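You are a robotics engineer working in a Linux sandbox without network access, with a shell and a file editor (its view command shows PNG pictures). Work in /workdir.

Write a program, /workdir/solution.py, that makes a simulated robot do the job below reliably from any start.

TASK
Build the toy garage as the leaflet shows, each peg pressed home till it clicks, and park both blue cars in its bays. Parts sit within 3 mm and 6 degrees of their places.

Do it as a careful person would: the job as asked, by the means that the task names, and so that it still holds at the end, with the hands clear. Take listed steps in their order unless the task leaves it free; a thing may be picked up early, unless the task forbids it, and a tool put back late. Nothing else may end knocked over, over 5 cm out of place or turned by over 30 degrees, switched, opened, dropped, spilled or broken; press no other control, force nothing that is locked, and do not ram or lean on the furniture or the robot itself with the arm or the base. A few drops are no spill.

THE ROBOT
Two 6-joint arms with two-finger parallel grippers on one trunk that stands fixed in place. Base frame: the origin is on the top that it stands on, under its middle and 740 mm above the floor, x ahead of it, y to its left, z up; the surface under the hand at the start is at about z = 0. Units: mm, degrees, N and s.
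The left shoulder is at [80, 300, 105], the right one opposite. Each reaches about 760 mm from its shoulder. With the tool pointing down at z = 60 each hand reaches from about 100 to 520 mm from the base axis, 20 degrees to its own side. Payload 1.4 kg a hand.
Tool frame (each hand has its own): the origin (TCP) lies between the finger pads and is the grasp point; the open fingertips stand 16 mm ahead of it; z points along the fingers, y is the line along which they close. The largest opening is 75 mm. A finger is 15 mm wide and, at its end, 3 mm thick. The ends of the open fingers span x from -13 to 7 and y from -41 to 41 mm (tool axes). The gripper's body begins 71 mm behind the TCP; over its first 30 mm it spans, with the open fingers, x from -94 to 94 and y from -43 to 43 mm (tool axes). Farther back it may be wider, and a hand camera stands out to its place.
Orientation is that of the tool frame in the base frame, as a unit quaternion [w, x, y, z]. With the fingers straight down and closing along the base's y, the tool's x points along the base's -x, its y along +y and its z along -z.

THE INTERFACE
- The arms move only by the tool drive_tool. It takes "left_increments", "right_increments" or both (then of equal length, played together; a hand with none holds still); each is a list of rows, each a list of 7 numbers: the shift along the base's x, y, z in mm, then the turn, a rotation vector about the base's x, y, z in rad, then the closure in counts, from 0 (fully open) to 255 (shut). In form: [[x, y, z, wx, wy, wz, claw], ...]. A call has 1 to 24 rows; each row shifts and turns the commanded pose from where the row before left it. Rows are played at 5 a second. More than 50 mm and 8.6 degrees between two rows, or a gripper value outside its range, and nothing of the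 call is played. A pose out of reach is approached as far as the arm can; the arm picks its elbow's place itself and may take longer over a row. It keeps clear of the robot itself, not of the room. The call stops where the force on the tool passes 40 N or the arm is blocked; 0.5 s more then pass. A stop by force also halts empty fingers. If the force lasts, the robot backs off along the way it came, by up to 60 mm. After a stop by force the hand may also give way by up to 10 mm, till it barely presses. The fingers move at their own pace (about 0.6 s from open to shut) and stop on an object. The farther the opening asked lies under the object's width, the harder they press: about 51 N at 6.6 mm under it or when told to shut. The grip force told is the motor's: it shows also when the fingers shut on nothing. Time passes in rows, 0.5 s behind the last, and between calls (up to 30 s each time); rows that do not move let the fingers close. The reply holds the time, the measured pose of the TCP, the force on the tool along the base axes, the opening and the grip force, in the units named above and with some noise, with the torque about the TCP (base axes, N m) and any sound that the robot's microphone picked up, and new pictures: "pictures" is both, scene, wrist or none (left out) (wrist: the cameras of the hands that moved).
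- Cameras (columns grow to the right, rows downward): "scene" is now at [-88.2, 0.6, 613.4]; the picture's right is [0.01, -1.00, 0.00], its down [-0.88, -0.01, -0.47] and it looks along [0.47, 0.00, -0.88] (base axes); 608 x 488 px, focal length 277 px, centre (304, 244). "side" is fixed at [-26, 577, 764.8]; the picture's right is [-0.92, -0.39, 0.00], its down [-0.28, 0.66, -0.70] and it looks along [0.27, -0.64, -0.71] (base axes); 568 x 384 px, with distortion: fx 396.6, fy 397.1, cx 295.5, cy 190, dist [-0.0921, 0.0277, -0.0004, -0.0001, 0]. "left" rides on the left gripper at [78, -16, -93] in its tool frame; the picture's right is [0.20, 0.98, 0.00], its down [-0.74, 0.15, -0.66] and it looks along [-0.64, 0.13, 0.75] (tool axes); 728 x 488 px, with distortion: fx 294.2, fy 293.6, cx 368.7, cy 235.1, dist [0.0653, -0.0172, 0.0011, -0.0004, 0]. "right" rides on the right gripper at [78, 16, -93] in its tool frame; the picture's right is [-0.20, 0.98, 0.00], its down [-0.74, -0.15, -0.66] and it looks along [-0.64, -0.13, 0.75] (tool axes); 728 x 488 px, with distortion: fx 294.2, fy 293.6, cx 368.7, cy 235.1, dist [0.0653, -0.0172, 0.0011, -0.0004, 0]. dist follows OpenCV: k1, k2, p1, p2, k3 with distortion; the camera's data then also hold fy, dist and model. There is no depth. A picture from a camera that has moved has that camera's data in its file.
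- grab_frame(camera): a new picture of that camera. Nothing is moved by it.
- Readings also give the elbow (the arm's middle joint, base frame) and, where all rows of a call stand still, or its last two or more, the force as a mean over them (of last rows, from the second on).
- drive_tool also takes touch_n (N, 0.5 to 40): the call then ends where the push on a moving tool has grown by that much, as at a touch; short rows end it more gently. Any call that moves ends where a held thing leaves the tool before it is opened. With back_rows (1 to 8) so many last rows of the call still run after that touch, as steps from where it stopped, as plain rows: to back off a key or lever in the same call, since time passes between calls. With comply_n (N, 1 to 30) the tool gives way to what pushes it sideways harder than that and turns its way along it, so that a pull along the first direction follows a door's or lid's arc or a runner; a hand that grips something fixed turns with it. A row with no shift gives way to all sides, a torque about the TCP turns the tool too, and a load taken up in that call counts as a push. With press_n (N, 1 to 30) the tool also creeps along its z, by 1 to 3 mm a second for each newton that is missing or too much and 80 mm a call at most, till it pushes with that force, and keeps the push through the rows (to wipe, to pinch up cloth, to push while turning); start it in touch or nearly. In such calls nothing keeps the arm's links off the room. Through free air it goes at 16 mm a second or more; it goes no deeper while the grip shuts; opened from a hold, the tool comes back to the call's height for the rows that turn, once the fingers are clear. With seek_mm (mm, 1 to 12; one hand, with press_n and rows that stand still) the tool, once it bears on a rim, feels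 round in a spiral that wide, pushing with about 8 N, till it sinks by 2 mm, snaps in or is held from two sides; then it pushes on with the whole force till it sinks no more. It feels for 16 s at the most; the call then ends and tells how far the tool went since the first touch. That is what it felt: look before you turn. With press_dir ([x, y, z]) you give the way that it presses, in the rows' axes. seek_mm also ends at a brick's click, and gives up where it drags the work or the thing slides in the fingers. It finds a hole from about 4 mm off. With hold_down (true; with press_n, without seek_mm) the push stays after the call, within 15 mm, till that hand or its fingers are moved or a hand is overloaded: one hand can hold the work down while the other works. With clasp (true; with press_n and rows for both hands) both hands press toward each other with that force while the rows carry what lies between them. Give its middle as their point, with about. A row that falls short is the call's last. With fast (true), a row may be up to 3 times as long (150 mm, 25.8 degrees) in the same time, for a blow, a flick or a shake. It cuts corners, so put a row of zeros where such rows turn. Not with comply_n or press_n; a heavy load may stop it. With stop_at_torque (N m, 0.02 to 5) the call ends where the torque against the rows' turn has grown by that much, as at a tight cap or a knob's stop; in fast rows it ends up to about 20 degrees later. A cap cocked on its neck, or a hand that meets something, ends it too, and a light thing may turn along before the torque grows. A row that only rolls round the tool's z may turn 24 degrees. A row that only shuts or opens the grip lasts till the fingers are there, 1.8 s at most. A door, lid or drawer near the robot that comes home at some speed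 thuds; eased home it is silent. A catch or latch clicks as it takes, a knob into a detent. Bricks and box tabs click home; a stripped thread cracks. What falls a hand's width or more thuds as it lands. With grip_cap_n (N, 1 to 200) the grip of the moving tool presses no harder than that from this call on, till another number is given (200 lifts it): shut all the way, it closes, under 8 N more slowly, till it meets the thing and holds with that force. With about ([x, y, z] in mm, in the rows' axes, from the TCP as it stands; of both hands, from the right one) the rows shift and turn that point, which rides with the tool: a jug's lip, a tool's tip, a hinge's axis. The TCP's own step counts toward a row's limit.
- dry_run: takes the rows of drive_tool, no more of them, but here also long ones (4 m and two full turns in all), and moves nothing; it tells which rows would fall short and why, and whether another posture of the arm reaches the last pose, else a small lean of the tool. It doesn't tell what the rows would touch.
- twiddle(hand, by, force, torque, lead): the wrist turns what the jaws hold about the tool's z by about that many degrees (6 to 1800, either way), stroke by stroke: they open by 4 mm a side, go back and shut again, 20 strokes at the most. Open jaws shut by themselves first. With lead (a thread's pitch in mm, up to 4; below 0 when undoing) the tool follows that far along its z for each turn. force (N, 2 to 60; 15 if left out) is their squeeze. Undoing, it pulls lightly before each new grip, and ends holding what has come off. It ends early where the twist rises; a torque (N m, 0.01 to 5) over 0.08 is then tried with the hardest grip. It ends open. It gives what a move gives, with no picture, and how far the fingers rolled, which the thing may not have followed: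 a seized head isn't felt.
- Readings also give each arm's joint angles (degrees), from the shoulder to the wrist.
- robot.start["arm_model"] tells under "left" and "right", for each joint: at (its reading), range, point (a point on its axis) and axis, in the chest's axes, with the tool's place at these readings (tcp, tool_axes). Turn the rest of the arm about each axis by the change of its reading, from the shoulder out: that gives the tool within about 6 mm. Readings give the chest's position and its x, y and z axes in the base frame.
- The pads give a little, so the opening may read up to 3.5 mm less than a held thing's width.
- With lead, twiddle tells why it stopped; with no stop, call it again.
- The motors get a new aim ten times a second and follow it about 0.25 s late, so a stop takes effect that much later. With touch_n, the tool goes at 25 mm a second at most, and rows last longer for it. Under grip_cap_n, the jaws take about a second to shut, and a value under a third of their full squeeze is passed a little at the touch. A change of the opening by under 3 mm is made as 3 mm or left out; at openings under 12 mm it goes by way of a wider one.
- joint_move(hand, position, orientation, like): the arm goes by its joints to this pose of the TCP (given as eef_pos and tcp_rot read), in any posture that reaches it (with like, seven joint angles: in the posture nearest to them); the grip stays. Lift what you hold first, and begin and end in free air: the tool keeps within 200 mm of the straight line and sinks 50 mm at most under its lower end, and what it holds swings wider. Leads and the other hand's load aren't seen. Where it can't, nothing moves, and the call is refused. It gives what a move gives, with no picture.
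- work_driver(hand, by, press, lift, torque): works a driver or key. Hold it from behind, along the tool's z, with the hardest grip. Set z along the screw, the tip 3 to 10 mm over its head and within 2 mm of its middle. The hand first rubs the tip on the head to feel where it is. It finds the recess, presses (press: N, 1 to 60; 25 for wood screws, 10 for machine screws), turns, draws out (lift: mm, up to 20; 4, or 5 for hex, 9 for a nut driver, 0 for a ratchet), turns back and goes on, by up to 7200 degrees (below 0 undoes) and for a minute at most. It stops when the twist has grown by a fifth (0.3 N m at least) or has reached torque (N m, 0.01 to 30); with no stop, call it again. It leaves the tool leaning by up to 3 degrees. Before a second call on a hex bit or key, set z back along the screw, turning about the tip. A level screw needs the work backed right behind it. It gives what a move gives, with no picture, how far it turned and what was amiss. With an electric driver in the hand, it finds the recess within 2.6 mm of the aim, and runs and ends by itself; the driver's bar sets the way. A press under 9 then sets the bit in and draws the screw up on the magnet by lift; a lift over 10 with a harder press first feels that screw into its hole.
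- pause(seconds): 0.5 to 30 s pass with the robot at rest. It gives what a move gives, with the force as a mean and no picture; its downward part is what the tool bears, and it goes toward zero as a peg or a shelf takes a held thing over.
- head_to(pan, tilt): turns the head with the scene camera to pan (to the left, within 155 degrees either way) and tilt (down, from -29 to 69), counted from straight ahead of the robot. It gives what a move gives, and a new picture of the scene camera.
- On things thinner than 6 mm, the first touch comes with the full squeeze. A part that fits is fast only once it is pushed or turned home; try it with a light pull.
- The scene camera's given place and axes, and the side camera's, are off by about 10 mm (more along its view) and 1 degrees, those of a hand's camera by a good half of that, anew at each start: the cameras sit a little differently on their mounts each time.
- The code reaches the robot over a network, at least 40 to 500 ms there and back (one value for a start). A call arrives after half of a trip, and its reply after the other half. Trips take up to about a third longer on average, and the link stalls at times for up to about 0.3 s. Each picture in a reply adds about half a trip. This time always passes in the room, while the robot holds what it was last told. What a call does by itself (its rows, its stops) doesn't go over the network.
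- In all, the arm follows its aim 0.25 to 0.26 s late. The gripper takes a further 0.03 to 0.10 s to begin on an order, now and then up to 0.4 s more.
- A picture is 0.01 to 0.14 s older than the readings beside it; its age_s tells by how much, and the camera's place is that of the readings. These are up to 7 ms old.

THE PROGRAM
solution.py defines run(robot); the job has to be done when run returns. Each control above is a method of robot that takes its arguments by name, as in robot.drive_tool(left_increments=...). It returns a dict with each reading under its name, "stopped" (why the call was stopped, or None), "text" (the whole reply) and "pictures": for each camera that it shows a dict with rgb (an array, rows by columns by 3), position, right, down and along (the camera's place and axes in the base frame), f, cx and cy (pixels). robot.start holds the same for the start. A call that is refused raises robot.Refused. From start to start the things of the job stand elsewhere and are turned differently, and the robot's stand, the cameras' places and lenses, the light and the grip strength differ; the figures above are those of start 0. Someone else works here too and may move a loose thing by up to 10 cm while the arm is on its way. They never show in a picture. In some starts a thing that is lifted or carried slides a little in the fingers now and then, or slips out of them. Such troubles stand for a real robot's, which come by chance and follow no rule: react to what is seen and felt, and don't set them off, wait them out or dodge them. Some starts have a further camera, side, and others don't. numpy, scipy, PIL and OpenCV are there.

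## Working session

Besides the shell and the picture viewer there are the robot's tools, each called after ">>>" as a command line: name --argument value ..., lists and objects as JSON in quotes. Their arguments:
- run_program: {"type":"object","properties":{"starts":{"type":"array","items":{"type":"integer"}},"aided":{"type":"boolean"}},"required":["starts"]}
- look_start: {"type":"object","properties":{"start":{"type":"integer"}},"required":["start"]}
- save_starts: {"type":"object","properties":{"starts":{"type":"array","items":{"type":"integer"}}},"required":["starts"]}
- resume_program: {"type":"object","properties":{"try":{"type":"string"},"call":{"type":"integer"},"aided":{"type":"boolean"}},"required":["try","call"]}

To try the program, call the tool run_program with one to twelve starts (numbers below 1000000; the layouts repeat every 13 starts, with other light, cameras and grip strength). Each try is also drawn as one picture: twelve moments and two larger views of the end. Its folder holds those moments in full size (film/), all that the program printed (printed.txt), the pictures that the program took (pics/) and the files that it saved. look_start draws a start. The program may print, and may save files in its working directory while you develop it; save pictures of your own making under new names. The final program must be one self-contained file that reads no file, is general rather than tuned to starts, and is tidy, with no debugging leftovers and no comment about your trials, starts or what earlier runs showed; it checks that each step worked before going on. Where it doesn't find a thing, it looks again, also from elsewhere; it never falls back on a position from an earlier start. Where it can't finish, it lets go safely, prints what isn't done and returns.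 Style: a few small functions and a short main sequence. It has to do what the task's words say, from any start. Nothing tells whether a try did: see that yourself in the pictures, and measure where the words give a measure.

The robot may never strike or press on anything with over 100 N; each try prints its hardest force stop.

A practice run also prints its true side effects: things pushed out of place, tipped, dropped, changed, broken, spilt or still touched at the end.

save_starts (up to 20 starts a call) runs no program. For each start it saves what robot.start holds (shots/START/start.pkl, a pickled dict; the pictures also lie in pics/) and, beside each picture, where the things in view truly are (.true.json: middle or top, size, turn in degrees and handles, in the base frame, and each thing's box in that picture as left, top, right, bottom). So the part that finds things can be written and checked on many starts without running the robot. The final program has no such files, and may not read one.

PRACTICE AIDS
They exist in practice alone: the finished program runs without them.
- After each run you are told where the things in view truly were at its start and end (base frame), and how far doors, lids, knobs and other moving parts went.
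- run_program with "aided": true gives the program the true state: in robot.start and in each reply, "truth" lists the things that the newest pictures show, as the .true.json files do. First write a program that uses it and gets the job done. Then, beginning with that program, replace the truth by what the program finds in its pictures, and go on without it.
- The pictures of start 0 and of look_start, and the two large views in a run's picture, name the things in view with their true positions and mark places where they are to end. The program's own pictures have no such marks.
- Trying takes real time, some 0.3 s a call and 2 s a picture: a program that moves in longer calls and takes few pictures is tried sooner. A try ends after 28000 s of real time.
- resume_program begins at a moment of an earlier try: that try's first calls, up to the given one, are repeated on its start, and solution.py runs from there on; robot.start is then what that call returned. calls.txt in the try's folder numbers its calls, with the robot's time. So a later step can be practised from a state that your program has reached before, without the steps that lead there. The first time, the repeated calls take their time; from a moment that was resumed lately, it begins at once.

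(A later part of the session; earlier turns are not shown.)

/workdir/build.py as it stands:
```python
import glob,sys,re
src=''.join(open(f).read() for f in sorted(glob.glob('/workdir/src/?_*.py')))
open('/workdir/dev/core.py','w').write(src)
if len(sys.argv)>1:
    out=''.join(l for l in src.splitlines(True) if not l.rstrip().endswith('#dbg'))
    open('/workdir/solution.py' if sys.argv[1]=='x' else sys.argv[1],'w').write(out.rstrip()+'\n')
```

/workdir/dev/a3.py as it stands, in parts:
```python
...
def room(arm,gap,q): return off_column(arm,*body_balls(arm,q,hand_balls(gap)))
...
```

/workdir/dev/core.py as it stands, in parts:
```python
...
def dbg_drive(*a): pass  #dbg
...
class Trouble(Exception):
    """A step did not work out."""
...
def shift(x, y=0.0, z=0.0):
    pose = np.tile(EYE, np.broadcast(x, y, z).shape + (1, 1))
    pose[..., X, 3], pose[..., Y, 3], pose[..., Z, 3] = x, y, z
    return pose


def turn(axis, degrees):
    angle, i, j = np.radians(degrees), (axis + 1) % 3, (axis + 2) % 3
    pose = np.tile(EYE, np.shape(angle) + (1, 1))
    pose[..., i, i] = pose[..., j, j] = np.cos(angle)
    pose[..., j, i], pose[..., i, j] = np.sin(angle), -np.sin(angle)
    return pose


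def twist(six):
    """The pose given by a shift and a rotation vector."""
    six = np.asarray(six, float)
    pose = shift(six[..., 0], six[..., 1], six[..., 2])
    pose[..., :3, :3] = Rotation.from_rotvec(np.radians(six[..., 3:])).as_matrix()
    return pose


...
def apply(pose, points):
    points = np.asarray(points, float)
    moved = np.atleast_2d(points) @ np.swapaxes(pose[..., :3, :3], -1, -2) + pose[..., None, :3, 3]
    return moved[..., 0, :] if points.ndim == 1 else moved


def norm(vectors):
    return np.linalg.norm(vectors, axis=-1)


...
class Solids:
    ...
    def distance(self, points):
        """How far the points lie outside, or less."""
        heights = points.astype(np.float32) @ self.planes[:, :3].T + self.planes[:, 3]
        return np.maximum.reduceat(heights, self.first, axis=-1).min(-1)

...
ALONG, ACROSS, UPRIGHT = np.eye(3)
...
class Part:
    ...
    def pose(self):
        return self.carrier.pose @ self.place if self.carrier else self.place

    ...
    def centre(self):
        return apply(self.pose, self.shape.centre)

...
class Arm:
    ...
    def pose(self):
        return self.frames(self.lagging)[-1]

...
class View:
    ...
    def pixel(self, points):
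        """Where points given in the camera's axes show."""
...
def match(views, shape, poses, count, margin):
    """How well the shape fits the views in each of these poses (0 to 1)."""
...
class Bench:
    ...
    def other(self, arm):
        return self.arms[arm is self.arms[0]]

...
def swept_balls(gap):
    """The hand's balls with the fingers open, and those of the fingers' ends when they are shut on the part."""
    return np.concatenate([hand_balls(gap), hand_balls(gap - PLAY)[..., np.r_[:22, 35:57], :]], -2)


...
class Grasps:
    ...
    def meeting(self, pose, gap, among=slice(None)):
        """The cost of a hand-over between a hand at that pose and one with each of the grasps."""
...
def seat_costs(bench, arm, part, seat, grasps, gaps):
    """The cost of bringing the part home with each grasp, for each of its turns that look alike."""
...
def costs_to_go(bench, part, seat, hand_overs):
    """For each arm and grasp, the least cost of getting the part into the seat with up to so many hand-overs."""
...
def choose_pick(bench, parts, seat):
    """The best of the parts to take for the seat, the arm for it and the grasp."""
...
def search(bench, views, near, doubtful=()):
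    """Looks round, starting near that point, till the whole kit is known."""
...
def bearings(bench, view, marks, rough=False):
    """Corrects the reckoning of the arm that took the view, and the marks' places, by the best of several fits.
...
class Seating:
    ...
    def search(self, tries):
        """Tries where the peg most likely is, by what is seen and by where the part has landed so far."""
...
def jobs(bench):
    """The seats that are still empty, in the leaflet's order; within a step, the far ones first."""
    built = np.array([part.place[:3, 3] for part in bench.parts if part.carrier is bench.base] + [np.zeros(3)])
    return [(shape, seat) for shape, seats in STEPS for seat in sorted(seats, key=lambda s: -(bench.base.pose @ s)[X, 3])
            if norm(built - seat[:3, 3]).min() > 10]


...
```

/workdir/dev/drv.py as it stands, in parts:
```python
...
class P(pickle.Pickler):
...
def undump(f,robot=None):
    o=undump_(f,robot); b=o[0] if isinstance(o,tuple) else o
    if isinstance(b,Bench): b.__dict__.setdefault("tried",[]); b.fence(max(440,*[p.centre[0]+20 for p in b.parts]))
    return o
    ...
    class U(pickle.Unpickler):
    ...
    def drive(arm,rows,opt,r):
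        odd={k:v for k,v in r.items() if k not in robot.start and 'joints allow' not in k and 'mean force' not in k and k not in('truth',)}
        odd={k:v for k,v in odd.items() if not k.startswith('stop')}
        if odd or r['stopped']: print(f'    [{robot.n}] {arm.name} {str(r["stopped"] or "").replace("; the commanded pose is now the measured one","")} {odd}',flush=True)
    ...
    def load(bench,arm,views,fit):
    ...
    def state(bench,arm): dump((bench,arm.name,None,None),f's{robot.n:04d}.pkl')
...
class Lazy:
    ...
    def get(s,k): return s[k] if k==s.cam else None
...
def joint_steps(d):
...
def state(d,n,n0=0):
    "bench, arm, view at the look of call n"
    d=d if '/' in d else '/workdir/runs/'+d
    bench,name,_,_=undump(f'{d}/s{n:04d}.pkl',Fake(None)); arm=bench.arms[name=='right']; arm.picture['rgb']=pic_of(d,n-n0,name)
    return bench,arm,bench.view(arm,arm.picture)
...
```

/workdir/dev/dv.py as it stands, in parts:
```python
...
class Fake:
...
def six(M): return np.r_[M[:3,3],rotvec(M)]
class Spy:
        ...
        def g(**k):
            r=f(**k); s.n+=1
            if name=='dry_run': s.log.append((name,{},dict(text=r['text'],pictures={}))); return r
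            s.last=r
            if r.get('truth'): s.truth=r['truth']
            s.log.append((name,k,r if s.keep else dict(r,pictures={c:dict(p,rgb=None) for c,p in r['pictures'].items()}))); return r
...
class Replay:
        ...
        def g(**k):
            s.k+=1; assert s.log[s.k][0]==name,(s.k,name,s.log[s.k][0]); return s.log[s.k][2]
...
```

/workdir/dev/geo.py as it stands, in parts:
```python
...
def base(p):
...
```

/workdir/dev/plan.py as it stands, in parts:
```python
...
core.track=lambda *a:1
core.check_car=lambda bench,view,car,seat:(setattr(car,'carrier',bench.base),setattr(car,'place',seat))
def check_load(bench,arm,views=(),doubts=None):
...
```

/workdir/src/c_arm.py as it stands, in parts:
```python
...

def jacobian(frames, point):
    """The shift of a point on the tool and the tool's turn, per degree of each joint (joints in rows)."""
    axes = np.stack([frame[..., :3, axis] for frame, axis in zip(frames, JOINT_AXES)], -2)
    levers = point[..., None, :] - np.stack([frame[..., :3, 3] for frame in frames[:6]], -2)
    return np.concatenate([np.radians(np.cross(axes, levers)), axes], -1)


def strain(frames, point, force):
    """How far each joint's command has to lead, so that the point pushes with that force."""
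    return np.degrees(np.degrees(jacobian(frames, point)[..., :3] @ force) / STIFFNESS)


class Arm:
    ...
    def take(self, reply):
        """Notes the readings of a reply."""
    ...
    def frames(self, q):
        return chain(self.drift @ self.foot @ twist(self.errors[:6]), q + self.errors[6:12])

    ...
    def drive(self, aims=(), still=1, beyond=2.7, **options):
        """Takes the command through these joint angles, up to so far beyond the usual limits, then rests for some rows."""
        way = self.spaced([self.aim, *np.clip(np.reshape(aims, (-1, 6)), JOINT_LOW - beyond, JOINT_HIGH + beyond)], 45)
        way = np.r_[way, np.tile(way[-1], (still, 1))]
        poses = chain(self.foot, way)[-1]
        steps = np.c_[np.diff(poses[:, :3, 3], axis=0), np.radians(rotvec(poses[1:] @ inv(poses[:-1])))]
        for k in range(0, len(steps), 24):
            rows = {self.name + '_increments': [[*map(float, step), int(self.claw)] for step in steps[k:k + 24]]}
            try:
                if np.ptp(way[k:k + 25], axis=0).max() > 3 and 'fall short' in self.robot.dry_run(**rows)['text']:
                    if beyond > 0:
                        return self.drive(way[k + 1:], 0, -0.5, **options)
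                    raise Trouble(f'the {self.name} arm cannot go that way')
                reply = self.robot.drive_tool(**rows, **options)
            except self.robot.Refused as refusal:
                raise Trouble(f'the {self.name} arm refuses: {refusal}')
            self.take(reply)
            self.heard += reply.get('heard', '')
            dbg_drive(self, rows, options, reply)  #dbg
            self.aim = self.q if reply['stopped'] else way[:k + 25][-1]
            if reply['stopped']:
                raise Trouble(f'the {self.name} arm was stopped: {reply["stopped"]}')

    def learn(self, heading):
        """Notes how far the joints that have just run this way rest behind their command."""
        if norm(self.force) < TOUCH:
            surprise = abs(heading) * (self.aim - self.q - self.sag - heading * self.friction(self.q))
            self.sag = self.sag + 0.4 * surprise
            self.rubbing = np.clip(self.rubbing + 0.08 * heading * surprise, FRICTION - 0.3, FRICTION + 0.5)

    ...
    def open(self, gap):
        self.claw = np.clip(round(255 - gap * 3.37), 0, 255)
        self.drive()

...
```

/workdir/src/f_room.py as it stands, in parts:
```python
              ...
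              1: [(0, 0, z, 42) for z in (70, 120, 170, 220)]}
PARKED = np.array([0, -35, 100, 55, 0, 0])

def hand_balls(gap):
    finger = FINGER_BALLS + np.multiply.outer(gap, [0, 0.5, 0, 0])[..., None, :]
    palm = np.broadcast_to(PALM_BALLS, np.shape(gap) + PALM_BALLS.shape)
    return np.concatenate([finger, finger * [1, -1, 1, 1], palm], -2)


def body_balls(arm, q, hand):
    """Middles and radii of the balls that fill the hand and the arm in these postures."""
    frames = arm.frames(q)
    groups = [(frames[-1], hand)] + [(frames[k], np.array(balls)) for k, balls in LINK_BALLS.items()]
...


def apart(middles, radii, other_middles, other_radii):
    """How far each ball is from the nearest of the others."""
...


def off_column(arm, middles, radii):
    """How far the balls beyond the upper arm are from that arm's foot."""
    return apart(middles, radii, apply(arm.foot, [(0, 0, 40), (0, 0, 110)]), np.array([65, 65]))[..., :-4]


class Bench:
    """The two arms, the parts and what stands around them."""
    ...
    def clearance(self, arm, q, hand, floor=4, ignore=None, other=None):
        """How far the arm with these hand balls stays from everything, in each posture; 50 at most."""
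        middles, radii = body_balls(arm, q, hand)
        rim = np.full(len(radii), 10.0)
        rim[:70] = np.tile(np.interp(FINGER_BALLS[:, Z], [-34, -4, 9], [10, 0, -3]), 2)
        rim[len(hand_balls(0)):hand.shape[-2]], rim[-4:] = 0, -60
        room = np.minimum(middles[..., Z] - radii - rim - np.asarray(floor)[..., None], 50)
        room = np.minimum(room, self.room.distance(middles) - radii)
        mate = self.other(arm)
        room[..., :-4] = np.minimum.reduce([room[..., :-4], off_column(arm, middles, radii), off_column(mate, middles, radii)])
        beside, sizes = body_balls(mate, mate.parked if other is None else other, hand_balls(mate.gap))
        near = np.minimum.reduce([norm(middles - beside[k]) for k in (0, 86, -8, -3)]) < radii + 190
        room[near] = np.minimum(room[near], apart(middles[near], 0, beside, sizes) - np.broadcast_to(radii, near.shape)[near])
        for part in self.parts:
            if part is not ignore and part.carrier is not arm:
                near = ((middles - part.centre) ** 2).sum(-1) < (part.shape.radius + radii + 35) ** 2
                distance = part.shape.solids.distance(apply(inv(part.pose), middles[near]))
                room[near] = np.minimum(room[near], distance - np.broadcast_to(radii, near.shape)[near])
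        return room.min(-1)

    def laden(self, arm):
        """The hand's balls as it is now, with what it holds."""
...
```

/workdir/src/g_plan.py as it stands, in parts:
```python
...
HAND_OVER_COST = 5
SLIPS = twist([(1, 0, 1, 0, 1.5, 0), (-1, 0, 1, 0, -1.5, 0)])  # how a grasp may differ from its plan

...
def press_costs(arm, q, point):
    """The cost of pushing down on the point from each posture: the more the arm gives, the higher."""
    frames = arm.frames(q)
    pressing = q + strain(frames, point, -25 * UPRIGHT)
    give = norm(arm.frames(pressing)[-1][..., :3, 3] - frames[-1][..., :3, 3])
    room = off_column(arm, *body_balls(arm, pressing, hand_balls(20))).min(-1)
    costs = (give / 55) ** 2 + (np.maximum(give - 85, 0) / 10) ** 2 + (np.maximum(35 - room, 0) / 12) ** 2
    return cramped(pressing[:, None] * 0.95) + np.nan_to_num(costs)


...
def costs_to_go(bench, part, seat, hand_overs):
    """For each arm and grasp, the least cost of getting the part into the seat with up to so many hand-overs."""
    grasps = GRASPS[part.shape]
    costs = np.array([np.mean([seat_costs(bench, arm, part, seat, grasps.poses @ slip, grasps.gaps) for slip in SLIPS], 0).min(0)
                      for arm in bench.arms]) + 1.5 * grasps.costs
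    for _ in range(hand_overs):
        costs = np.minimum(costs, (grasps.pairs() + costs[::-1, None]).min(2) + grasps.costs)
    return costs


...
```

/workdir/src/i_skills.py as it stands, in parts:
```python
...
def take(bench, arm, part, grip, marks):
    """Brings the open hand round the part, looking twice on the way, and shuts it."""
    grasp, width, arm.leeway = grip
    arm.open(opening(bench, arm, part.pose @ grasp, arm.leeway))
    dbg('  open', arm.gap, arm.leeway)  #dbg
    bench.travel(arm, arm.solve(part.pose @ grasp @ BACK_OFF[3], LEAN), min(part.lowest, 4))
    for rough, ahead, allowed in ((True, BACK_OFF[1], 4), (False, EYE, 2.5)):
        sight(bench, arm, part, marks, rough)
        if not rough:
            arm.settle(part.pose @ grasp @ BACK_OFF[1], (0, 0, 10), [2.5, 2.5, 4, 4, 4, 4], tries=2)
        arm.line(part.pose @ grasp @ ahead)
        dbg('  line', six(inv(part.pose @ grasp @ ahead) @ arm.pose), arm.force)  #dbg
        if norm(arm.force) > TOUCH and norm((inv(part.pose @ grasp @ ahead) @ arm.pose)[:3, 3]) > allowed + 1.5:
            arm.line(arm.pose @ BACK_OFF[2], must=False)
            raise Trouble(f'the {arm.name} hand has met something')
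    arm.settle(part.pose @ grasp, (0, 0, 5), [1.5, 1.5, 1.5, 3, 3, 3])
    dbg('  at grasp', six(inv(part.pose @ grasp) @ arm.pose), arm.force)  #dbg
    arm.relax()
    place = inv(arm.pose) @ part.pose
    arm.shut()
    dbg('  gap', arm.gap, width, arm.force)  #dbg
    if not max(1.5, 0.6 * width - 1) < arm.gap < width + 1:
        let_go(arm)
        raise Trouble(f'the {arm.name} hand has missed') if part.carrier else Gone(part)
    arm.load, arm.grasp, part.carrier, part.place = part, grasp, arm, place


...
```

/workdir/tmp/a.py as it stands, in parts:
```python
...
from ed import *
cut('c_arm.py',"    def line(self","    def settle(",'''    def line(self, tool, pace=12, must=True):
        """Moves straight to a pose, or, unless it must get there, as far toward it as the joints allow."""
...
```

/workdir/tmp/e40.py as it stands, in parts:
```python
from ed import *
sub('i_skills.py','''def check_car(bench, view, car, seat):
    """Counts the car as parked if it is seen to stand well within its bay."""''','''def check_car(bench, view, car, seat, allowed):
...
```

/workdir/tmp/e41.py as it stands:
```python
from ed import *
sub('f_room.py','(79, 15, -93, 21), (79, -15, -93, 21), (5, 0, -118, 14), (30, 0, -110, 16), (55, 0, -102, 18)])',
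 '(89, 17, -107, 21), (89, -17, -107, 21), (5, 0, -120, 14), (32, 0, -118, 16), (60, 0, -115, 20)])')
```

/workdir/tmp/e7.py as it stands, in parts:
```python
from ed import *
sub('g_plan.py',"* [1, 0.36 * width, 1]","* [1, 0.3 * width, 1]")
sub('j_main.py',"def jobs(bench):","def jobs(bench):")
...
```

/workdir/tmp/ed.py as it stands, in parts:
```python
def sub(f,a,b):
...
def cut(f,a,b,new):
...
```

```bash
cd /workdir/tmp && cat > e42.py <<'EOF'
from ed import *
cut('c_arm.py','''            try:
                if np.ptp(way[k:k + 25], axis=0).max() > 3''','''    def learn(self''','''            if steps[k:k + 24].any() and 'fall short' in self.call('dry_run', **rows)['text']:
                if beyond > 0:
                    return self.drive(way[k + 1:], 0, -0.5, **options)
                raise Trouble(f'the {self.name} arm cannot go that way')
            reply = self.call('drive_tool', **rows, **options)
            self.take(reply)
            self.heard += reply.get('heard', '')
            dbg_drive(self, rows, options, reply)  #dbg
            if reply['stopped'] or 'out of reach' in reply['text']:
                self.abandon(reply)
            self.aim = way[:k + 25][-1]

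    def call(self, control, **arguments):
        try:
            return getattr(self.robot, control)(**arguments)
        except self.robot.Refused as refusal:
            raise Trouble(f'the {self.name} arm refuses: {refusal}')

    def abandon(self, reply):
        """Gives up a move that was cut short, with the command set to where the arm is."""
        self.aim = self.q
        if not reply['stopped']:
            place, rot, joints = (reply[f'{self.name}_{key}'] for key in ('eef_pos', 'tcp_rot', 'joint angles'))
            self.take(self.call('joint_move', hand=self.name, position=place, orientation=rot, like=joints))
        raise Trouble(f'the {self.name} arm was stopped: {reply["stopped"] or "out of reach"}')

''')
sub('c_arm.py','''def jacobian(frames''','''def outreach(q):
    """How far the wrist is ahead of the arm's upright axis, near which the arm cannot be steered."""
    upper, fore, wrist = np.moveaxis(np.radians(np.cumsum(q[..., 1:4], -1)), -1, 0)
    return 20 + 264 * np.sin(upper) + 245 * np.sin(fore) - 60 * np.cos(fore) + 74 * np.sin(wrist)


def jacobian(frames''')
sub('f_room.py','''    return apart(middles, radii, apply(arm.foot, [(0, 0, 40), (0, 0, 110)]), np.array([65, 65]))[..., :-4]''',
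'''    return apart(middles, radii, apply(arm.foot, FOOT_BALLS[:, :3]), FOOT_BALLS[:, 3])[..., :-4]''')
sub('f_room.py','''PARKED = np''','''FOOT_BALLS = np.array([*[(0, y, 38, 47) for y in (-70, -25, 25, 70)], (4, 0, 97, 66), (0, 0, 140, 45)])
PARKED = np''')
sub('f_room.py','''        return room.min(-1)

    def laden''','''        return np.minimum(room.min(-1), outreach(q) - 40)

    def laden''')
EOF
sed -n 1,20p ed.py; python e42.py && cd .. && python build.py && sed -n '/def drive/,/def learn/p' src/c_arm.py && cd dev && cat > a9.py <<'EOF'
from drv import *
b=Bench(Fake(pickle.load(open('/workdir/shots/0/start.pkl','rb')))); arm=b.arms[0]
q=np.array([-16.5,-24.8,136.4,48.7,-1.6,.5]); F=arm.frames(q); pt=np.array([253,245,14.])
for f in (0,10,14,17,22,25,31):
    p=q+strain(F,pt,-f*UPRIGHT); print(f,p.round(1),off_column(arm,*body_balls(arm,p,hand_balls(47))).min().round(1))
good,bad=pickle.load(open('../tmp/body.pkl','rb'))
r=np.array([off_column(b.arms[x[0]=='right'],*body_balls(b.arms[x[0]=='right'],(x[2]+x[4])/2,hand_balls(75))).min() for x in bad]); print(np.percentile(r,[0,2,10,50,90,95,98,100]))
print(outreach(np.array([[0,-35,100,55,0,0],[0,-55,100,53,0,0.]])))
EOF
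python a9.py
```

```text
def sub(f,a,b):
    f='/workdir/src/'+f; s=open(f).read(); assert s.count(a)==1,(f,a,s.count(a))
    open(f,'w').write(s.replace(a,b))
def cut(f,a,b,new):
    f='/workdir/src/'+f; s=open(f).read(); assert s.count(a)==1,(f,a,s.count(a)); i=s.index(a); j=s.index(b,i+1) if b else len(s)
    open(f,'w').write(s[:i]+new+s[j:])
    def drive(self, aims=(), still=1, beyond=2.7, **options):
        """Takes the command through these joint angles, up to so far beyond the usual limits, then rests for some rows."""
        way = self.spaced([self.aim, *np.clip(np.reshape(aims, (-1, 6)), JOINT_LOW - beyond, JOINT_HIGH + beyond)], 45)
        way = np.r_[way, np.tile(way[-1], (still, 1))]
        poses = chain(self.foot, way)[-1]
        steps = np.c_[np.diff(poses[:, :3, 3], axis=0), np.radians(rotvec(poses[1:] @ inv(poses[:-1])))]
        for k in range(0, len(steps), 24):
            rows = {self.name + '_increments': [[*map(float, step), int(self.claw)] for step in steps[k:k + 24]]}
            if steps[k:k + 24].any() and 'fall short' in self.call('dry_run', **rows)['text']:
                if beyond > 0:
                    return self.drive(way[k + 1:], 0, -0.5, **options)
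                raise Trouble(f'the {self.name} arm cannot go that way')
            reply = self.call('drive_tool', **rows, **options)
            self.take(reply)
            self.heard += reply.get('heard', '')
            dbg_drive(self, rows, options, reply)  #dbg
            if reply['stopped'] or 'out of reach' in reply['text']:
                self.abandon(reply)
            self.aim = way[:k + 25][-1]

    def call(self, control, **arguments):
        try:
            return getattr(self.robot, control)(**arguments)
        except self.robot.Refused as refusal:
            raise Trouble(f'the {self.name} arm refuses: {refusal}')

    def abandon(self, reply):
        """Gives up a move that was cut short, with the command set to where the arm is."""
        self.aim = self.q
        if not reply['stopped']:
            place, rot, joints = (reply[f'{self.name}_{key}'] for key in ('eef_pos', 'tcp_rot', 'joint angles'))
            self.take(self.call('joint_move', hand=self.name, position=place, orientation=rot, like=joints))
        raise Trouble(f'the {self.name} arm was stopped: {reply["stopped"] or "out of reach"}')

    def learn(self, heading):
0 [-16.5 -24.8 136.4  48.7  -1.6   0.5] 0.9
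10 [-16.5 -23.5 138.5  51.1  -1.7   0.4] -12.5
14 [-16.5 -23.  139.3  52.   -1.8   0.4] -17.5
17 [-16.5 -22.6 139.9  52.7  -1.8   0.4] -21.0
22 [-16.5 -22.  141.   53.9  -1.8   0.4] -26.5
25 [-16.5 -21.6 141.6  54.6  -1.9   0.3] -29.5
31 [-16.5 -20.8 142.9  56.1  -1.9   0.3] -34.8
[-47.64 -41.91 -24.68  -4.38   3.97   6.16   9.02  44.59]
[129.35   7.84]
```

```bash
cd /workdir/tmp && cat > e43.py <<'EOF'
from ed import *
sub('g_plan.py','(np.maximum(35 - room, 0) / 12) ** 2','(np.maximum(25 - room, 0) / 8) ** 2')
EOF
python e43.py; cd .. && python build.py && cd dev && sed -i 's/lambda bench,view,car,seat:/lambda bench,view,car,seat,a:/' plan.py && python plan.py 0 > ../tmp/p0.txt 2>&1; (python plan.py 1 2 3 4 5 6 >> ../tmp/p0.txt 2>&1 & python plan.py 7 8 9 10 11 12 > ../tmp/p1.txt 2>&1; wait); cat ../tmp/p0.txt ../tmp/p1.txt | sed 's/(w[^)]*)//g' | cut -c1-260
```

```text
0 base [257.  -7.] 45.0 pum:1r pumH:2l pil:1r pil:1r pil:2r pil:1r dec:0l ram:1l sig:1r lam:1r lam:1r car:3r car:3r rai:2r raiH:3l 34
1 base [328. 211.] -162.0 pumH:1l pumH:2l pil:5l pil:3l pilHH:1l pilHH:2l dec:0l ram:1l sig:10l lam:4l lam:5l car:0l car:0l raiH:2l raiH:2l 35
2 base [391. 197.] -98.0 pumH:1l pumH:1l pil:2l pil:3l pil:2l pilHH:1l dec:0l ramHH:2l sig:6l lam:3l lam:3l car:3l car:4l raiH:5l raiH:1l 32
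3 base [321. 208.] -16.0 pumH:0l pumHHH:1l pil:1l pilHH:1l pilHH:1l pil:6r dec:10l ramHH:1l sigHH:1l lam:3l lam:4l car:2l car:3l raiH:1l raiH:1l 41
4 base [305. 200.] -89.0 pumH:1l pumHH:1l pil:2l pil:1l pil:4l pilHH:0l dec:0l ramHH:1l sigHHH:1l lam:2l lam:3l car:2l car:4r raiH:2l raiH:1l 35
5 base [308. 198.] -177.0 pumH:1l pumH:2l pil:3l pil:3l pil:5r pil:3l decHH:0l ram:2l sig:7l lam:4l lam:2l carHH:2l carHHH:3l rai:2l rai:2l 34
6 base [290. 268.] -95.0 pum:1l pumH:1l pil:1l pil:1l pil:1l pilHH:0l dec:0l ramHHH:1l !no free way for the right arm sig:1l lam:1l lam:1l car:3l car:3l raiH:1l raiH:1l 33
7 base [246. 129.] -178.0 pumH:1l pumH:1l pil:5l pil:3l pil:2r pilHH:1l dec:0l ram:1l sigHH:2l lam:3l lam:5l car:3r car:2r rai:3r raiH:2l 38
8 base [287. 233.] 161.0 pumH:1l pumH:2l pil:2l pilHH:1l pil:2l pilHH:1l dec:0l ramHH:3l sig:8l lam:2l lam:3l car:1l carHH:1r raiH:1l raiH:2l 36
9 base [220. -87.] -166.0 pum:1r pumH:2l pil:1r pil:2r pil:1r pil:1r dec:1l ram:2l sig:2r lam:2r lam:3r car:2r carHH:3r raiHH:1r raiH:2l 32
10 base [333. 193.] 86.0 pumH:1l pumH:2l pil:2l pil:5r pil:2l pil:2r dec:0l ram:1l sig:4r lam:3l lam:4r car:2l carHH:3l raiH:3l raiH:1l 33
11 base [ 271. -195.] 82.0 pumHH:0r pumHH:0r pil:1r pil:1r pil:1r pilHH:1r decHH:1l ramH:0r sig:1r lam:2r lam:1r car:3r car:3r raiHH:1r raiHH:1r 39
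12 base [ 306. -194.] -149.0 pumHH:1r pumHH:1r pil:2r pil:1r pil:1r pil:1r dec:0r ram:2r sig:1r lam:3r lam:2r car:3r car:1r rai:2r raiHH:2r 34
```

```bash
cd /workdir/dev && cat > b1.py <<'EOF'
# coverage of choose_pick for fallen parts
from plan import *
def stage(st,shape):
    bench=load(st); S['bench']=bench; S['rows']=0
    for sh,seat in list(jobs(bench)):
        p=next(p for p in bench.parts if p.shape is sh and not p.carrier)
        if sh is shape: return bench,p,seat
        p.carrier,p.place=bench.base,seat
def free(bench,part):
    P=apply(part.pose,part.shape.points[:150])
    if bench.room.distance(P).min()<-8: return False
    for a in bench.arms:
        L=P-a.foot[:3,3]
        if ((abs(L[:,0])<38)&(abs(L[:,1])<100)).any(): return False
    for o in bench.parts:
        if o is not part and min(o.shape.solids.distance(apply(inv(o.pose),P)).min(),part.shape.solids.distance(apply(inv(part.pose)@o.pose,o.shape.points[:300])).min())<0: return False
    return True
def cases(seed,n):
    r=np.random.default_rng(seed)
    for k in range(n):
        st=int(r.integers(13)); shape=[PUMP,PILLAR,PILLAR,RAMP,SIGN,LAMP,CAR,RAIL,DECK][r.integers(9)]
        bench,part,seat=stage(st,shape)
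        while True:
            x,y=r.uniform([70,-330],[470,330]); y=y+bench.middle*0.3
            rest=shape.rests[int(r.integers(len(shape.rests)>1 and shape not in (CAR,RAMP),len(shape.rests)))]; yaw=r.uniform(0,360)
            for z in (0,1.2,14.2):
                part.place=shift(x,y,z)@turn(Z,yaw)@rest
                if free(bench,part): break
            else: continue
            if z<14 or (abs(apply(inv(bench.base.pose),part.centre)[:2])<[130,75]).all(): break
        yield k,st,bench,part,seat
if __name__=='__main__':
    seed=int(sys.argv[1]); only=[int(a) for a in sys.argv[3:]]; bad=0
    memo={}; ctg=core.costs_to_go
    def cached(bench,part,seat,h):
        key=(S['st'],part.shape.name,h)
        if key not in memo: memo[key]=ctg(bench,part,seat,h)
        return memo[key]
    core.costs_to_go=cached
    for k,st,bench,part,seat in cases(seed,int(sys.argv[2])):
        if only and k not in only: continue
        S['st']=st; bench.mishaps=1
        try: p,arm,grip=choose_pick(bench,[part],bench.base.pose@seat); ok=True
        except Trouble: ok=False
        if not ok:
            bad+=1; d=sorted((round(float(o.shape.solids.distance(apply(inv(o.pose),apply(part.pose,part.shape.points[:100]))).min())),o.shape.name) for o in bench.parts if o is not part)
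            print(seed,k,st,part.shape.name,part.centre.round(),'feet',[round(norm(part.centre[:2]-a.foot[:2,3])) for a in bench.arms],d[:3],flush=True)
    print('bad',bad)
EOF
(timeout 560 python b1.py 1 120 > ../tmp/p0.txt 2>&1 & timeout 560 python b1.py 2 120 > ../tmp/p1.txt 2>&1; wait); cat ../tmp/p0.txt ../tmp/p1.txt | cut -c1-200
```

```text
1 0 6 sign [249. 312.  28.] feet [190, 641] [(0, 'base'), (2, 'pillar'), (16, 'pump')]
1 21 10 lamp [190. 279.   7.] feet [132, 594] [(32, 'base'), (46, 'pillar'), (68, 'deck')]
1 24 8 sign [394. 245.  19.] feet [338, 639] [(0, 'base'), (8, 'pillar'), (10, 'pump')]
1 40 8 ramp [ 354. -148.   25.] feet [536, 331] [(0, 'tray'), (4, 'sign'), (35, 'car')]
1 47 12 lamp [ 358. -113.   22.] feet [509, 352] [(0, 'base'), (17, 'pillar'), (19, 'pump')]
1 52 2 sign [352. 266.  28.] feet [294, 637] [(0, 'base'), (16, 'pump'), (23, 'pillar')]
1 75 5 car [396. 136.  30.] feet [374, 550] [(0, 'base'), (12, 'pillar'), (25, 'pump')]
1 105 4 car [352. 249.  30.] feet [296, 622] [(0, 'base'), (12, 'pump'), (19, 'pillar')]
bad 8
2 18 12 lamp [ 314. -167.   22.] feet [532, 287] [(0, 'base'), (5, 'pump'), (16, 'pillar')]
2 20 6 ramp [319. -14.  25.] feet [407, 386] [(0, 'tray'), (5, 'lamp'), (29, 'lamp')]
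2 34 6 railing [323. 382.  26.] feet [276, 731] [(0, 'base'), (5, 'pillar'), (16, 'pump')]
2 48 5 sign [343. 170.  28.] feet [312, 548] [(0, 'base'), (3, 'pump'), (8, 'pillar')]
2 53 7 sign [359. 160.  28.] feet [330, 549] [(0, 'base'), (1, 'pump'), (10, 'pillar')]
2 93 7 railing [435. 110.   5.] feet [420, 556] [(5, 'base'), (16, 'pillar'), (47, 'pump')]
2 107 5 sign [301. 165.  28.] feet [277, 524] [(0, 'base'), (8, 'pillar'), (8, 'ramp')]
bad 7
```

```bash
cd /workdir && grep -B14 "hand has missed" runs/028_start68/out.txt | grep -v "track" | cut -c1-170; echo; grep -B12 "cannot be seated" runs/028_start68/out.txt | grep -v "track\|look\| line" | cut -c1-170; echo;  grep -B9 "has met something" runs/028_start69/out.txt | grep -v "track" | cut -c1-170; cat dev/q5.py | head -30
```

```text
    [617] load left 0.89 slid [ 1.17  0.18 -1.07 -0.79  1.71  0.14] truth-mine [ 2.    2.84 -2.41] tilt 80/82
  direct left [inf inf inf inf]
  via 15.351225936301013 17.5970213178562
hand over 18 [-29.41 -14.38 141.17 -39.06 -41.84 -96.8 ]
    [620] load left 0.90 slid [ 1.52  0.13 -1.16 -0.94  1.31 -0.2 ] truth-mine [-0.62  0.22 -2.23] tilt 86/85
  open 47.9 31
    [625] look right [ 5.64  0.19 -2.18  0.51  0.03 -0.38] pillar:0.95/55
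  line [ 2.44 -2.42 -0.62  0.17  0.44  0.31] [-1.1 -0.7 -1.4]
    [628] look right [-0.62 -0.56  1.54 -0.07  0.09  0.02] pillar:0.98/52
  line [-0.77 -1.52  0.39  0.08 -0.14 -0.4 ] [-1.5 -1.5 -0.7]
  at grasp [-0.27  0.33  0.29 -0.59  0.04 -0.46] [-0.5  0.2  0. ]
  gap 19.1 18 [ 0.1 -2.4  0.2]
the right hand has missed

  at grasp [-0.02  0.43 -0.35  0.09 -0.62  0.59] [ 2.9 -3.6  0.7]
  gap 17.2 18 [ 1.3 -1.6  0.2]
    [336] load left 0.83 slid [-5.02  0.04 -2.97 -0.03 -0.16  0.02] truth-mine [-2.18  1.28 -0.67] tilt 0/1
  direct left [inf inf inf inf]
  via inf inf
a pillar cannot be seated as it is held

== checkpoint 163 pump cpu 82 clock 382.0
pick pump [365.44  -2.67  11.41] right (np.int64(27), np.int64(40)) [ 0.27 -0.09 -0.96]
  open 39.8 40
    [171] look right [0.15 0.17 0.53 0.83 0.13 0.02] railing:0.97/121 pump:0.99/75 lamp:0.96/45 tray:0.97/32
  line [ 2.14  0.7   0.36  0.29 -0.15  0.15] [-0.3  0.2  1.5]
    [174] look right [ 0.38 -0.15 -0.03 -0.02 -0.12 -0.01] railing:0.93/158 pump:0.99/75 lamp:1.00/42 tray:1.00/20
  line [-2.97  1.82 -3.07 -0.29 -0.42 -0.28] [-3.4  0.6  6.1]
the right hand has met something
from drv import *
ims=[]
for a in sys.argv[1:]:
    s,n=a.split(':'); d=f'/workdir/runs/{s if "_" in s else "023_start"+s}'; pre='v'
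    if n[0]=='h': pre,n='h',n[1:]
    im=cv2.imread(f'{d}/{pre}{int(n):04d}.jpg')[:380,:,::-1].copy(); cv2.putText(im,a,(10,25),0,.8,(255,0,0),2); ims.append(im)
save('m.png',grid(ims,2))
```

```bash
cd /workdir && grep -B22 "cannot be seated" runs/028_start68/out.txt | grep -v "track\| line" | head -12 | cut -c1-170; cd dev; cat > b2.py <<'EOF'
from drv import *
np.set_printoptions(precision=1,suppress=True,linewidth=200)
d,n=sys.argv[1].split(':'); b,arm,v=state(d,int(n)); part=arm.load
part.place=twist(eval(sys.argv[2]))@inv(arm.grasp)
shape,seat=jobs(b)[0]; G=GRASPS[shape]; print(six(inv(part.place)),six(arm.grasp),(b.base.pose@seat)[:3,3])
for h in (0,1,2):
    c=costs_to_go(b,part,b.base.pose@seat,h); print(h,np.isfinite(c).sum(1),c.min(1))
for pose in (arm.grasp,inv(part.place)):
    m=G.meeting(pose,arm.leeway); print('meet',np.isfinite(m).sum(),(m+c[int(arm is b.arms[0])]).min(), np.unique(G.poses[np.isfinite(m),2,3].round()))
    print(seat_costs(b,arm,part,b.base.pose@seat,pose[None],np.array([arm.leeway])).ravel())
EOF
python b2.py 028_start68:336 "[-5.02,0.04,-2.97,0,-0.16,0]"
```

```text
  aimed [-0.  0. -0.] [ 1.27  0.07 13.52] [ 0.07  0.8  -0.61]
  pecked [-0.28  0.23  4.73] [-0.6  0.3 -0.3]
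  down [0.3  0.04 2.47] [ 1.3 -0.2  1.2]
  press 10 [-0.55 -0.9   1.08] [-0.1  0.1  9. ]
  press 17 [-1.22 -1.47  0.3 ] [ 0.5  0.4 14.3]
    [313] left  {'heard': 'snap'}
  press 22 [-1.19 -1.29 -1.3 ] [ 0.2 -1.1 22.3]
== checkpoint 318 pillar cpu 100 clock 640.1
pick pillar [468.97 -75.4   45.03] left (np.int64(18), np.int64(31)) [ 0.51 -0.03 -0.86]
  open 42.9 31
    [322] look left [ 0.35  0.22  2.19 -0.29  0.36  0.14] pillar:1.00/68 pillar:0.96/73 pillar:0.97/101 lamp:0.91/120 lamp:0.99/124 tray:0.91/32
    [325] look left [-0.76 -0.04 -0.03  0.14  0.05 -0.02] pillar:0.97/70 pillar:1.00/31 pillar:0.98/63 lamp:0.92/115 lamp:0.99/98 tray:0.96/23
[ -0.    4.4  17.5 110.5 110.5 -29.4] [  0.    1.5  22.6 110.4 110.4 -29.6] [305.3 148.2  14. ]
0 [100  44] [ 0.7 35.6]
1 [300 252] [0.7 5.7]
2 [340 336] [0.7 5.7]
meet 0 inf []
[ inf 13.8  inf  inf]
meet 0 inf []
[inf inf inf inf]
```

```bash
cd /workdir/dev; cat > b3.py <<'EOF'
import glob,re,numpy as np,collections
np.set_printoptions(precision=1,suppress=True,linewidth=200)
R=collections.defaultdict(list); N=collections.Counter()
for f in glob.glob('../runs/02[4-8]_start*/out.txt'):
    st=None
    for l in open(f):
        if l.startswith('=='): kind=l.split()[3]
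        if l.startswith('pick'): mode='pick'
        if l.startswith('hand over'): mode='over'
        if l.startswith('  gap'): st=mode
        m=re.search(r'load \w+ ([\d.]+) slid \[([^\]]*)\]',l)
        if m and st: R[kind,st].append(np.array(m[2].split(),float)[[0,2,4]]); st=None
        if not l.startswith((' ','==','pick','seat','hand over','The gar','cpu')): N[re.sub('left|right','X',l.strip())[:70],kind]+=1
for k in sorted(R): a=np.array(R[k]); print(k,len(a),'mean',a.mean(0),'sd',a.std(0),'p95',np.percentile(abs(a),95,axis=0))
for k,n in N.most_common(30): print(n,k)
EOF
python b3.py
```

```text
('car', 'over') 33 mean [-0.1 -0.   0.4] sd [0.9 1.3 0.6] p95 [1.4 2.6 1.6]
('car', 'pick') 61 mean [-0.3 -0.1  0.5] sd [1.1 0.9 0.6] p95 [2.5 1.6 1.2]
('deck', 'over') 8 mean [ 0.3 -0.2  0.1] sd [0.6 0.5 0.1] p95 [0.9 0.8 0.3]
('deck', 'pick') 34 mean [ 0.1 -0.1  0.1] sd [0.8 0.6 0.4] p95 [1.5 1.  0.8]
('lamp', 'over') 1 mean [ 1.1 -0.6 -0.2] sd [0. 0. 0.] p95 [1.1 0.6 0.2]
('lamp', 'pick') 59 mean [ 0.2 -0.7 -0.4] sd [1.  1.2 0.8] p95 [2.2 2.4 2. ]
('pillar', 'over') 75 mean [ 0.7 -0.8 -0.2] sd [1.4 1.6 0.9] p95 [2.5 2.8 1.7]
('pillar', 'pick') 141 mean [ 1.  -1.6 -1.1] sd [1.4 1.5 1.2] p95 [3.4 4.2 2.7]
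('pump', 'over') 81 mean [ 0.2 -0.  -0.2] sd [1.  1.  0.7] p95 [2.2 1.8 1.2]
('pump', 'pick') 69 mean [-0.4 -0.2  0. ] sd [2.  1.1 2. ] p95 [3.1 2.3 1.7]
('railing', 'over') 52 mean [-0.   0.   0.2] sd [1.3 1.7 0.9] p95 [2.2 3.3 1.7]
('railing', 'pick') 55 mean [ 0.  -0.3 -0.2] sd [0.8 1.3 1.4] p95 [1.5 2.8 1.5]
('ramp', 'over') 42 mean [-0.9  0.6  0.6] sd [3.7 3.1 2.2] p95 [10.6  8.   5.1]
('ramp', 'pick') 39 mean [ 0.1 -0.   0.3] sd [1.  0.8 0.4] p95 [2.1 1.5 1.3]
('sign', 'over') 14 mean [ 0.2 -0.2  0. ] sd [0.7 0.7 0.5] p95 [1.1 1.3 0.9]
('sign', 'pick') 29 mean [ 0.2 -0.1 -0.3] sd [1.1 1.  0.6] p95 [2.4 2.2 1.5]
16 ('the X arm cannot go that way', 'ramp')
10 ('the X arm cannot go that way', 'car')
9 ('no car is to be seen', 'car')
9 ('no way to take a pillar to its place', 'pillar')
9 ('no way to take a car to its place', 'car')
6 ('a pillar is not where it was', 'pillar')
5 ('the X hand has missed', 'car')
5 ('a pump is not where it was', 'pump')
4 ('the X hand does not see what it is to take', 'ramp')
4 ('a ramp is not where it was', 'ramp')
4 ('the pillar does not go home', 'pillar')
4 ('the ramp does not go home', 'ramp')
3 ('a car stands askew', 'car')
2 ('the X hand has met something', 'pump')
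2 ('a ramp goes down without a click', 'ramp')
2 ('the X hand has missed', 'pillar')
2 ('a pillar cannot be seated as it is held', 'pillar')
2 ('no free way for the X arm', 'ramp')
1 ('Giving up: no car is to be seen. Not in place: car', 'car')
1 ('a lamp is not where it was', 'lamp')
1 ('the X arm was stopped: stopped in row 7 (X hand): the held thing X the', 'deck')
1 ('a lamp is not where it was', 'pillar')
1 ('the X arm was stopped: stopped in row 3 (X hand): the force on the too', 'pillar')
1 ('a base is not where it was', 'pillar')
1 ('Giving up: the X hand has missed. Not in place: pillar, pillar, pillar', 'pillar')
1 ('the X arm was stopped: stopped in row 11 (X hand): the held thing X th', 'deck')
1 ('the X hand has met something', 'car')
1 ('a railing is not where it was', 'railing')
1 ('Giving up: the X arm cannot go that way. Not in place: ramp, sign, lam', 'ramp')
1 ('the X hand has missed', 'ramp')
```

```bash
cd /workdir/tmp && cat > e44.py <<'EOF'
from ed import *
sub('g_plan.py','SLIPS = twist([(1, 0, 1, 0, 1.5, 0), (-1, 0, 1, 0, -1.5, 0)])','SLIPS = twist([(0, 0, 0.5, 0, 0, 0), (2.5, 0, 2, 0, 1.5, 0), (-2.5, 0, 1, 0, -1.5, 0)])')
sub('g_plan.py','''    costs = np.array([np.mean([seat_costs(bench, arm, part, seat, grasps.poses @ slip, grasps.gaps) for slip in SLIPS], 0).min(0)
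                      for arm in bench.arms]) + 1.5 * grasps.costs
''','''    costs = np.array([[seat_costs(bench, arm, part, seat, grasps.poses @ slip, grasps.gaps) for arm in bench.arms]
                      for slip in SLIPS])
    costs = np.minimum(costs, costs[0] + 25).mean(0).min(1) + 1.5 * grasps.costs
''')
sub('i_skills.py','< arm.gap < width + 1:','< arm.gap < width + (3.5 if part.carrier else 1):')
EOF
python e44.py; cd ..; python build.py; grep -B9 "hand has missed" runs/026_start61/out.txt | grep -v "track\| line" | cut -c1-150 | head -22; cd dev; python q5.py 026_start61:577 026_start61:580 026_start61:606 026_start61:630
```

```text
    [572] load right 0.78 slid [-0.21 -0.45 -0.19  0.22  0.23  0.48] truth-mine [ 1.95  0.51 -0.39] tilt 35/36
  open 61.0 45
    [577] look left [ 5.39 -0.92 -4.54 -0.95  1.02  0.18] car:0.87/67
    [580] look left [-1.55  1.06  3.64  0.18  0.53 -0.3 ] car:0.81/113
  at grasp [ 0.47  0.97 -0.63  0.03  0.17 -0.07] [-0.8  1.5 -0.5]
  gap 42.0 32 [ 0.9  1.  -0.2]
the left hand has missed
--
    [598] load right 0.74 slid [-0.26 -0.49 -0.1   0.13  0.2   0.31] truth-mine [ 2.88 -0.2  -1.55] tilt 52/52
  open 62.0 45
    [603] look left [ 3.18 -2.08 -4.82 -0.41  1.09  0.03] car:0.92/64
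    [606] look left [ 0.98 -0.11  1.06 -0.19 -0.35 -0.24] car:0.91/70
  at grasp [-0.07  0.59 -0.01 -0.13 -0.15  0.02] [-1.2  1.9 -1.4]
  gap 43.0 32 [-0.6  1.  -1.2]
the left hand has missed
--
    [622] load right 0.77 slid [-0.22 -0.48 -0.21 -0.15  0.02 -0.04] truth-mine [ 1.72  0.22 -2.69] tilt 67/68
  open 62.0 45
    [627] look left [ 3.2  -1.99 -7.88 -0.81  0.17  0.26] car:0.94/69
    [630] look left [ 0.53  1.06  2.18 -0.37 -0.48 -0.36] car:0.91/80
  at grasp [-0.82  1.17 -0.38 -0.   -0.14 -0.04] [-0.3  2.1 -0.4]
  gap 43.5 32 [ 0.5  0.6 -1.2]
```

View /workdir/tmp/m.png

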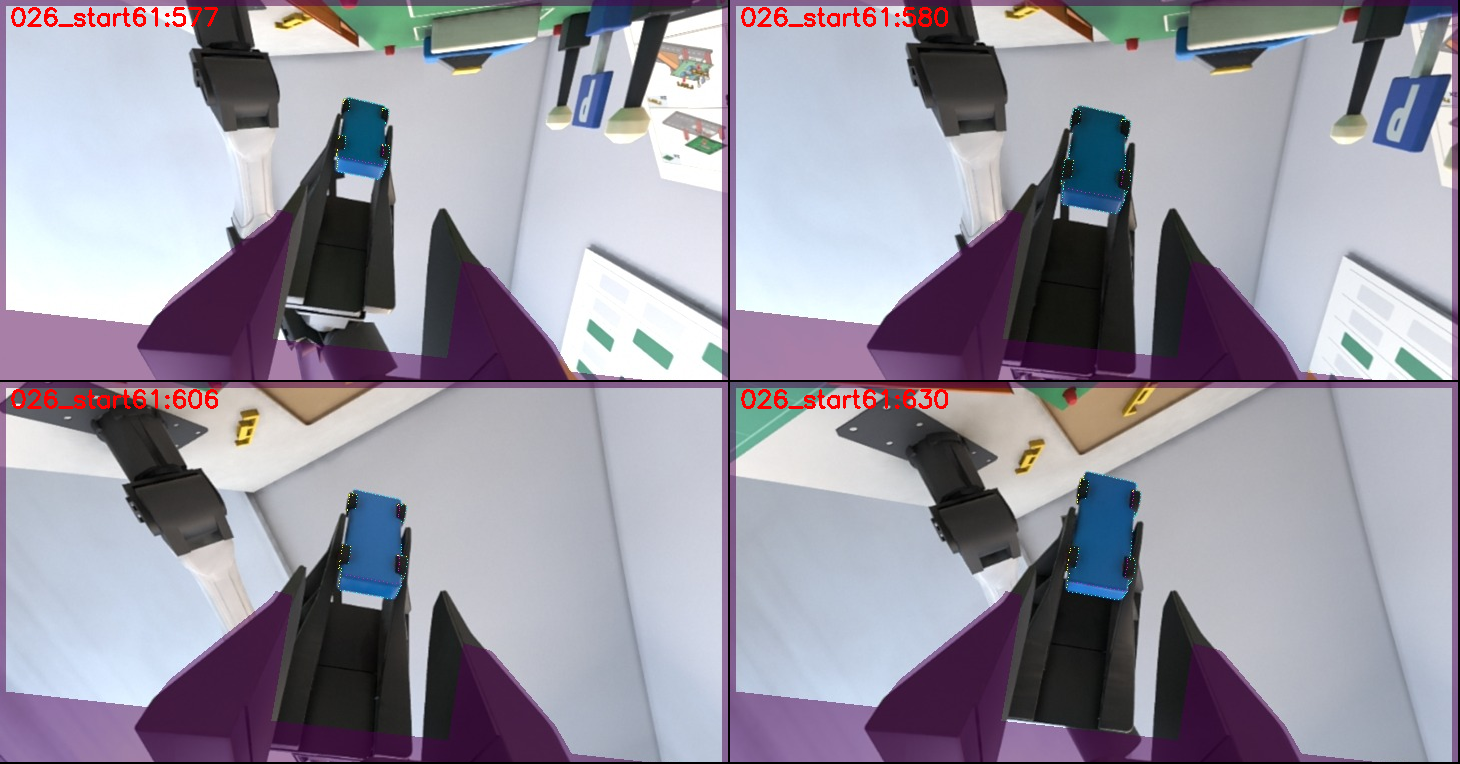

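```bash
cd /workdir/dev; cat > b4.py <<'EOF'
from drv import *
np.set_printoptions(precision=1,suppress=True,linewidth=200)
rows=[]
for d in sorted(glob.glob('../runs/02[5-8]_start*')):
    if not os.path.exists(d+'/log.pkl'): continue
    L=open(d+'/out.txt').read().split('\n'); js={n:x for n,*x in joint_steps(d)}; mode=None
    for i,l in enumerate(L):
        if l.startswith('hand over'): mode='o'; w=float(l.split()[2])
        if l.startswith(('pick','seat')): mode=None
        m=re.match(r'    \[(\d+)\] look',l)
        if m: n=int(m[1])
        if mode and (l.startswith('  gap') or 'met something' in l):
            mode=None; gap=float(l.split()[1]) if l.startswith('  gap') else -1
            bench,name,_,_=undump(f'{d}/s{n:04d}.pkl',Fake(None)); t=bench.arms[name=='right']; g=bench.other(t); p=g.load
            if not p: continue
            k=n+1
            while k<n+14 and not(k in js and js[k][0]==name and js[k][4][name+'_gripper_width']<t.gap-2): k+=1
            if k not in js: continue
            G=GRASPS[p.shape]; T=inv(p.pose)@t.frames(js[k][2])[-1]; c=norm((G.poses-T)[:,:3,3])+60*norm((G.poses-T)[:,:3,:3].reshape(-1,9))+abs(G.widths-w)*9; j=c.argmin()
            own=swept_balls(g.leeway); B=swept_balls(G.gaps[j]); P=apply(p.place@G.poses[j],B[:,:3]); r=apart(P,B[:,3],own[:,:3],own[:,3])
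            rows.append((r.min(),p.shape.name,w,gap,d[8:],n,B[r.argmin()],(p.place@G.poses[j])[2,2].round(1),abs((p.place@G.poses[j])[1,1]).round(1)))
rows.sort(key=lambda r:r[0])
print(len(rows),np.percentile([r[0] for r in rows],[0,10,25,50,75]))
for r in rows:
    if r[3]>r[2]+.5 or r[3]<0 or r[0]<4.5: print(round(r[0],1),*r[1:])
EOF
python b4.py | cut -c1-150
```

```text
227 [ 2.3  5.3  6.9 10.4 17.4]
2.3 railing 9.0 8.0 026_start54 829 [-19.1 -13.1  -4.    1.9] 0.0 0.0
2.5 pillar 18.0 21.8 025_start41 1049 [ 4.8 10.8  9.   1.9] -0.9 0.0
2.6 pillar 18.0 18.2 028_start68 603 [  4.8 -10.8   9.    1.9] -0.8 0.0
3.1 pillar 18.0 19.1 028_start68 628 [  4.8 -10.8   9.    1.9] -0.8 0.0
3.6 ramp 48.0 49.7 026_start60 518 [  5.3 -31.8  14.    1.3] -1.0 1.0
3.8 pillar 18.0 17.8 028_start68 655 [  5.3 -10.3  14.    1.3] -0.9 0.0
4.2 deck 10.0 -1 026_start63 483 [ -3.7 -12.3  14.    0.8] -0.3 1.0
4.5 ramp 48.0 47.4 026_start60 546 [  5.3 -31.8  14.    1.3] -1.0 1.0
4.5 pump 16.0 14.5 026_start60 98 [ -8.4 -15.6   9.    1.1] -0.2 0.0
4.5 pump 16.0 14.4 025_start40 97 [ -8.4 -15.6   9.    1.1] -0.2 0.0
6.2 car 30.0 30.8 025_start31 1282 [ -8.4 -23.1   9.    1.1] -1.0 1.0
6.5 car 32.0 42.0 026_start61 580 [-3.7 23.3 14.   0.8] -0.3 1.0
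6.6 car 32.0 43.0 026_start61 606 [-3.7 23.3 14.   0.8] -0.3 1.0
6.9 car 32.0 42.9 026_start57 704 [ -3.7 -23.3  14.    0.8] -0.3 1.0
6.9 car 30.0 31.0 025_start33 881 [  5.3 -23.3  14.    1.3] -0.5 1.0
7.1 car 30.0 30.8 025_start31 1192 [ -8.4 -23.1   9.    1.1] -0.5 1.0
7.3 car 32.0 43.5 026_start61 630 [  1.  -23.5  14.    1. ] -0.5 1.0
7.4 car 30.0 33.2 025_start31 1166 [ -8.4 -23.1   9.    1.1] -0.5 1.0
12.2 car 30.0 30.8 025_start36 793 [  4.8 -23.9   9.    1.9] -0.3 1.0
```

```bash
cd /workdir/dev; cat > b5.py <<'EOF'
from drv import *
np.set_printoptions(precision=1,suppress=True,linewidth=200)
ims=[]
for a in sys.argv[1:]:
    d,n=a.split(':'); n=int(n); b,arm,v=state(d,n); o=b.other(arm); bearings(b,v,[o.load]); v.place()
    H=hand_balls(o.gap)[:70]; P=apply(inv(v.pose)@o.pose,H[:,:3]); U=v.pixel(P); k=3
    im=cv2.resize(v.rgb,None,fx=k,fy=k,interpolation=cv2.INTER_CUBIC); im=(255*(im/255)**0.6).astype(np.uint8)
    for j,(u,p,h) in enumerate(zip(U,P,H)): cv2.circle(im,tuple((u*k).astype(int)),int(k*294*h[3]/p[2]),(0,255,255),1)
    c=(U[[3,38]].mean(0)*k).astype(int); im=cv2.copyMakeBorder(im,250,450,250,250,0); ims.append(im[c[1]+50:c[1]+650,c[0]:c[0]+500])
    js={n:x for n,*x in joint_steps('../runs/'+d)}; k=n+1
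    while not(k in js and js[k][0]==arm.name and js[k][4][arm.name+'_gripper_width']<arm.gap-2): k+=1
    T=arm.frames(js[k][2])[-1]; print('giver in car',(inv(o.load.place))[:3].round(1).tolist(),'\ntaker',(inv(o.load.pose)@T)[:3].round(1).tolist(),[js[j][4][arm.name+'_gripper_width'] for j in range(k,k+3) if j in js])
cv2.imwrite('../tmp/m.png',np.hstack(ims)[:,:,::-1])
EOF
python b5.py 026_start61:606 026_start57:704
```

```text
giver in car [[-1.0, -0.0, 0.0, -0.3], [-0.0, 1.0, 0.0, 0.5], [-0.0, 0.0, -1.0, 18.9]] 
taker [[-0.3, -0.0, -1.0, 34.4], [0.0, -1.0, 0.0, 0.2], [-1.0, -0.0, 0.3, 7.2]] [43.0, 43.0, 45.0]
giver in car [[-1.0, -0.0, 0.0, -1.3], [-0.0, 1.0, -0.0, -0.1], [-0.0, -0.0, -1.0, 17.7]] 
taker [[-0.3, 0.0, -1.0, 35.2], [0.0, -1.0, -0.0, -0.7], [-1.0, -0.0, 0.3, 7.3]] [42.9, 42.9, 44.8]
```

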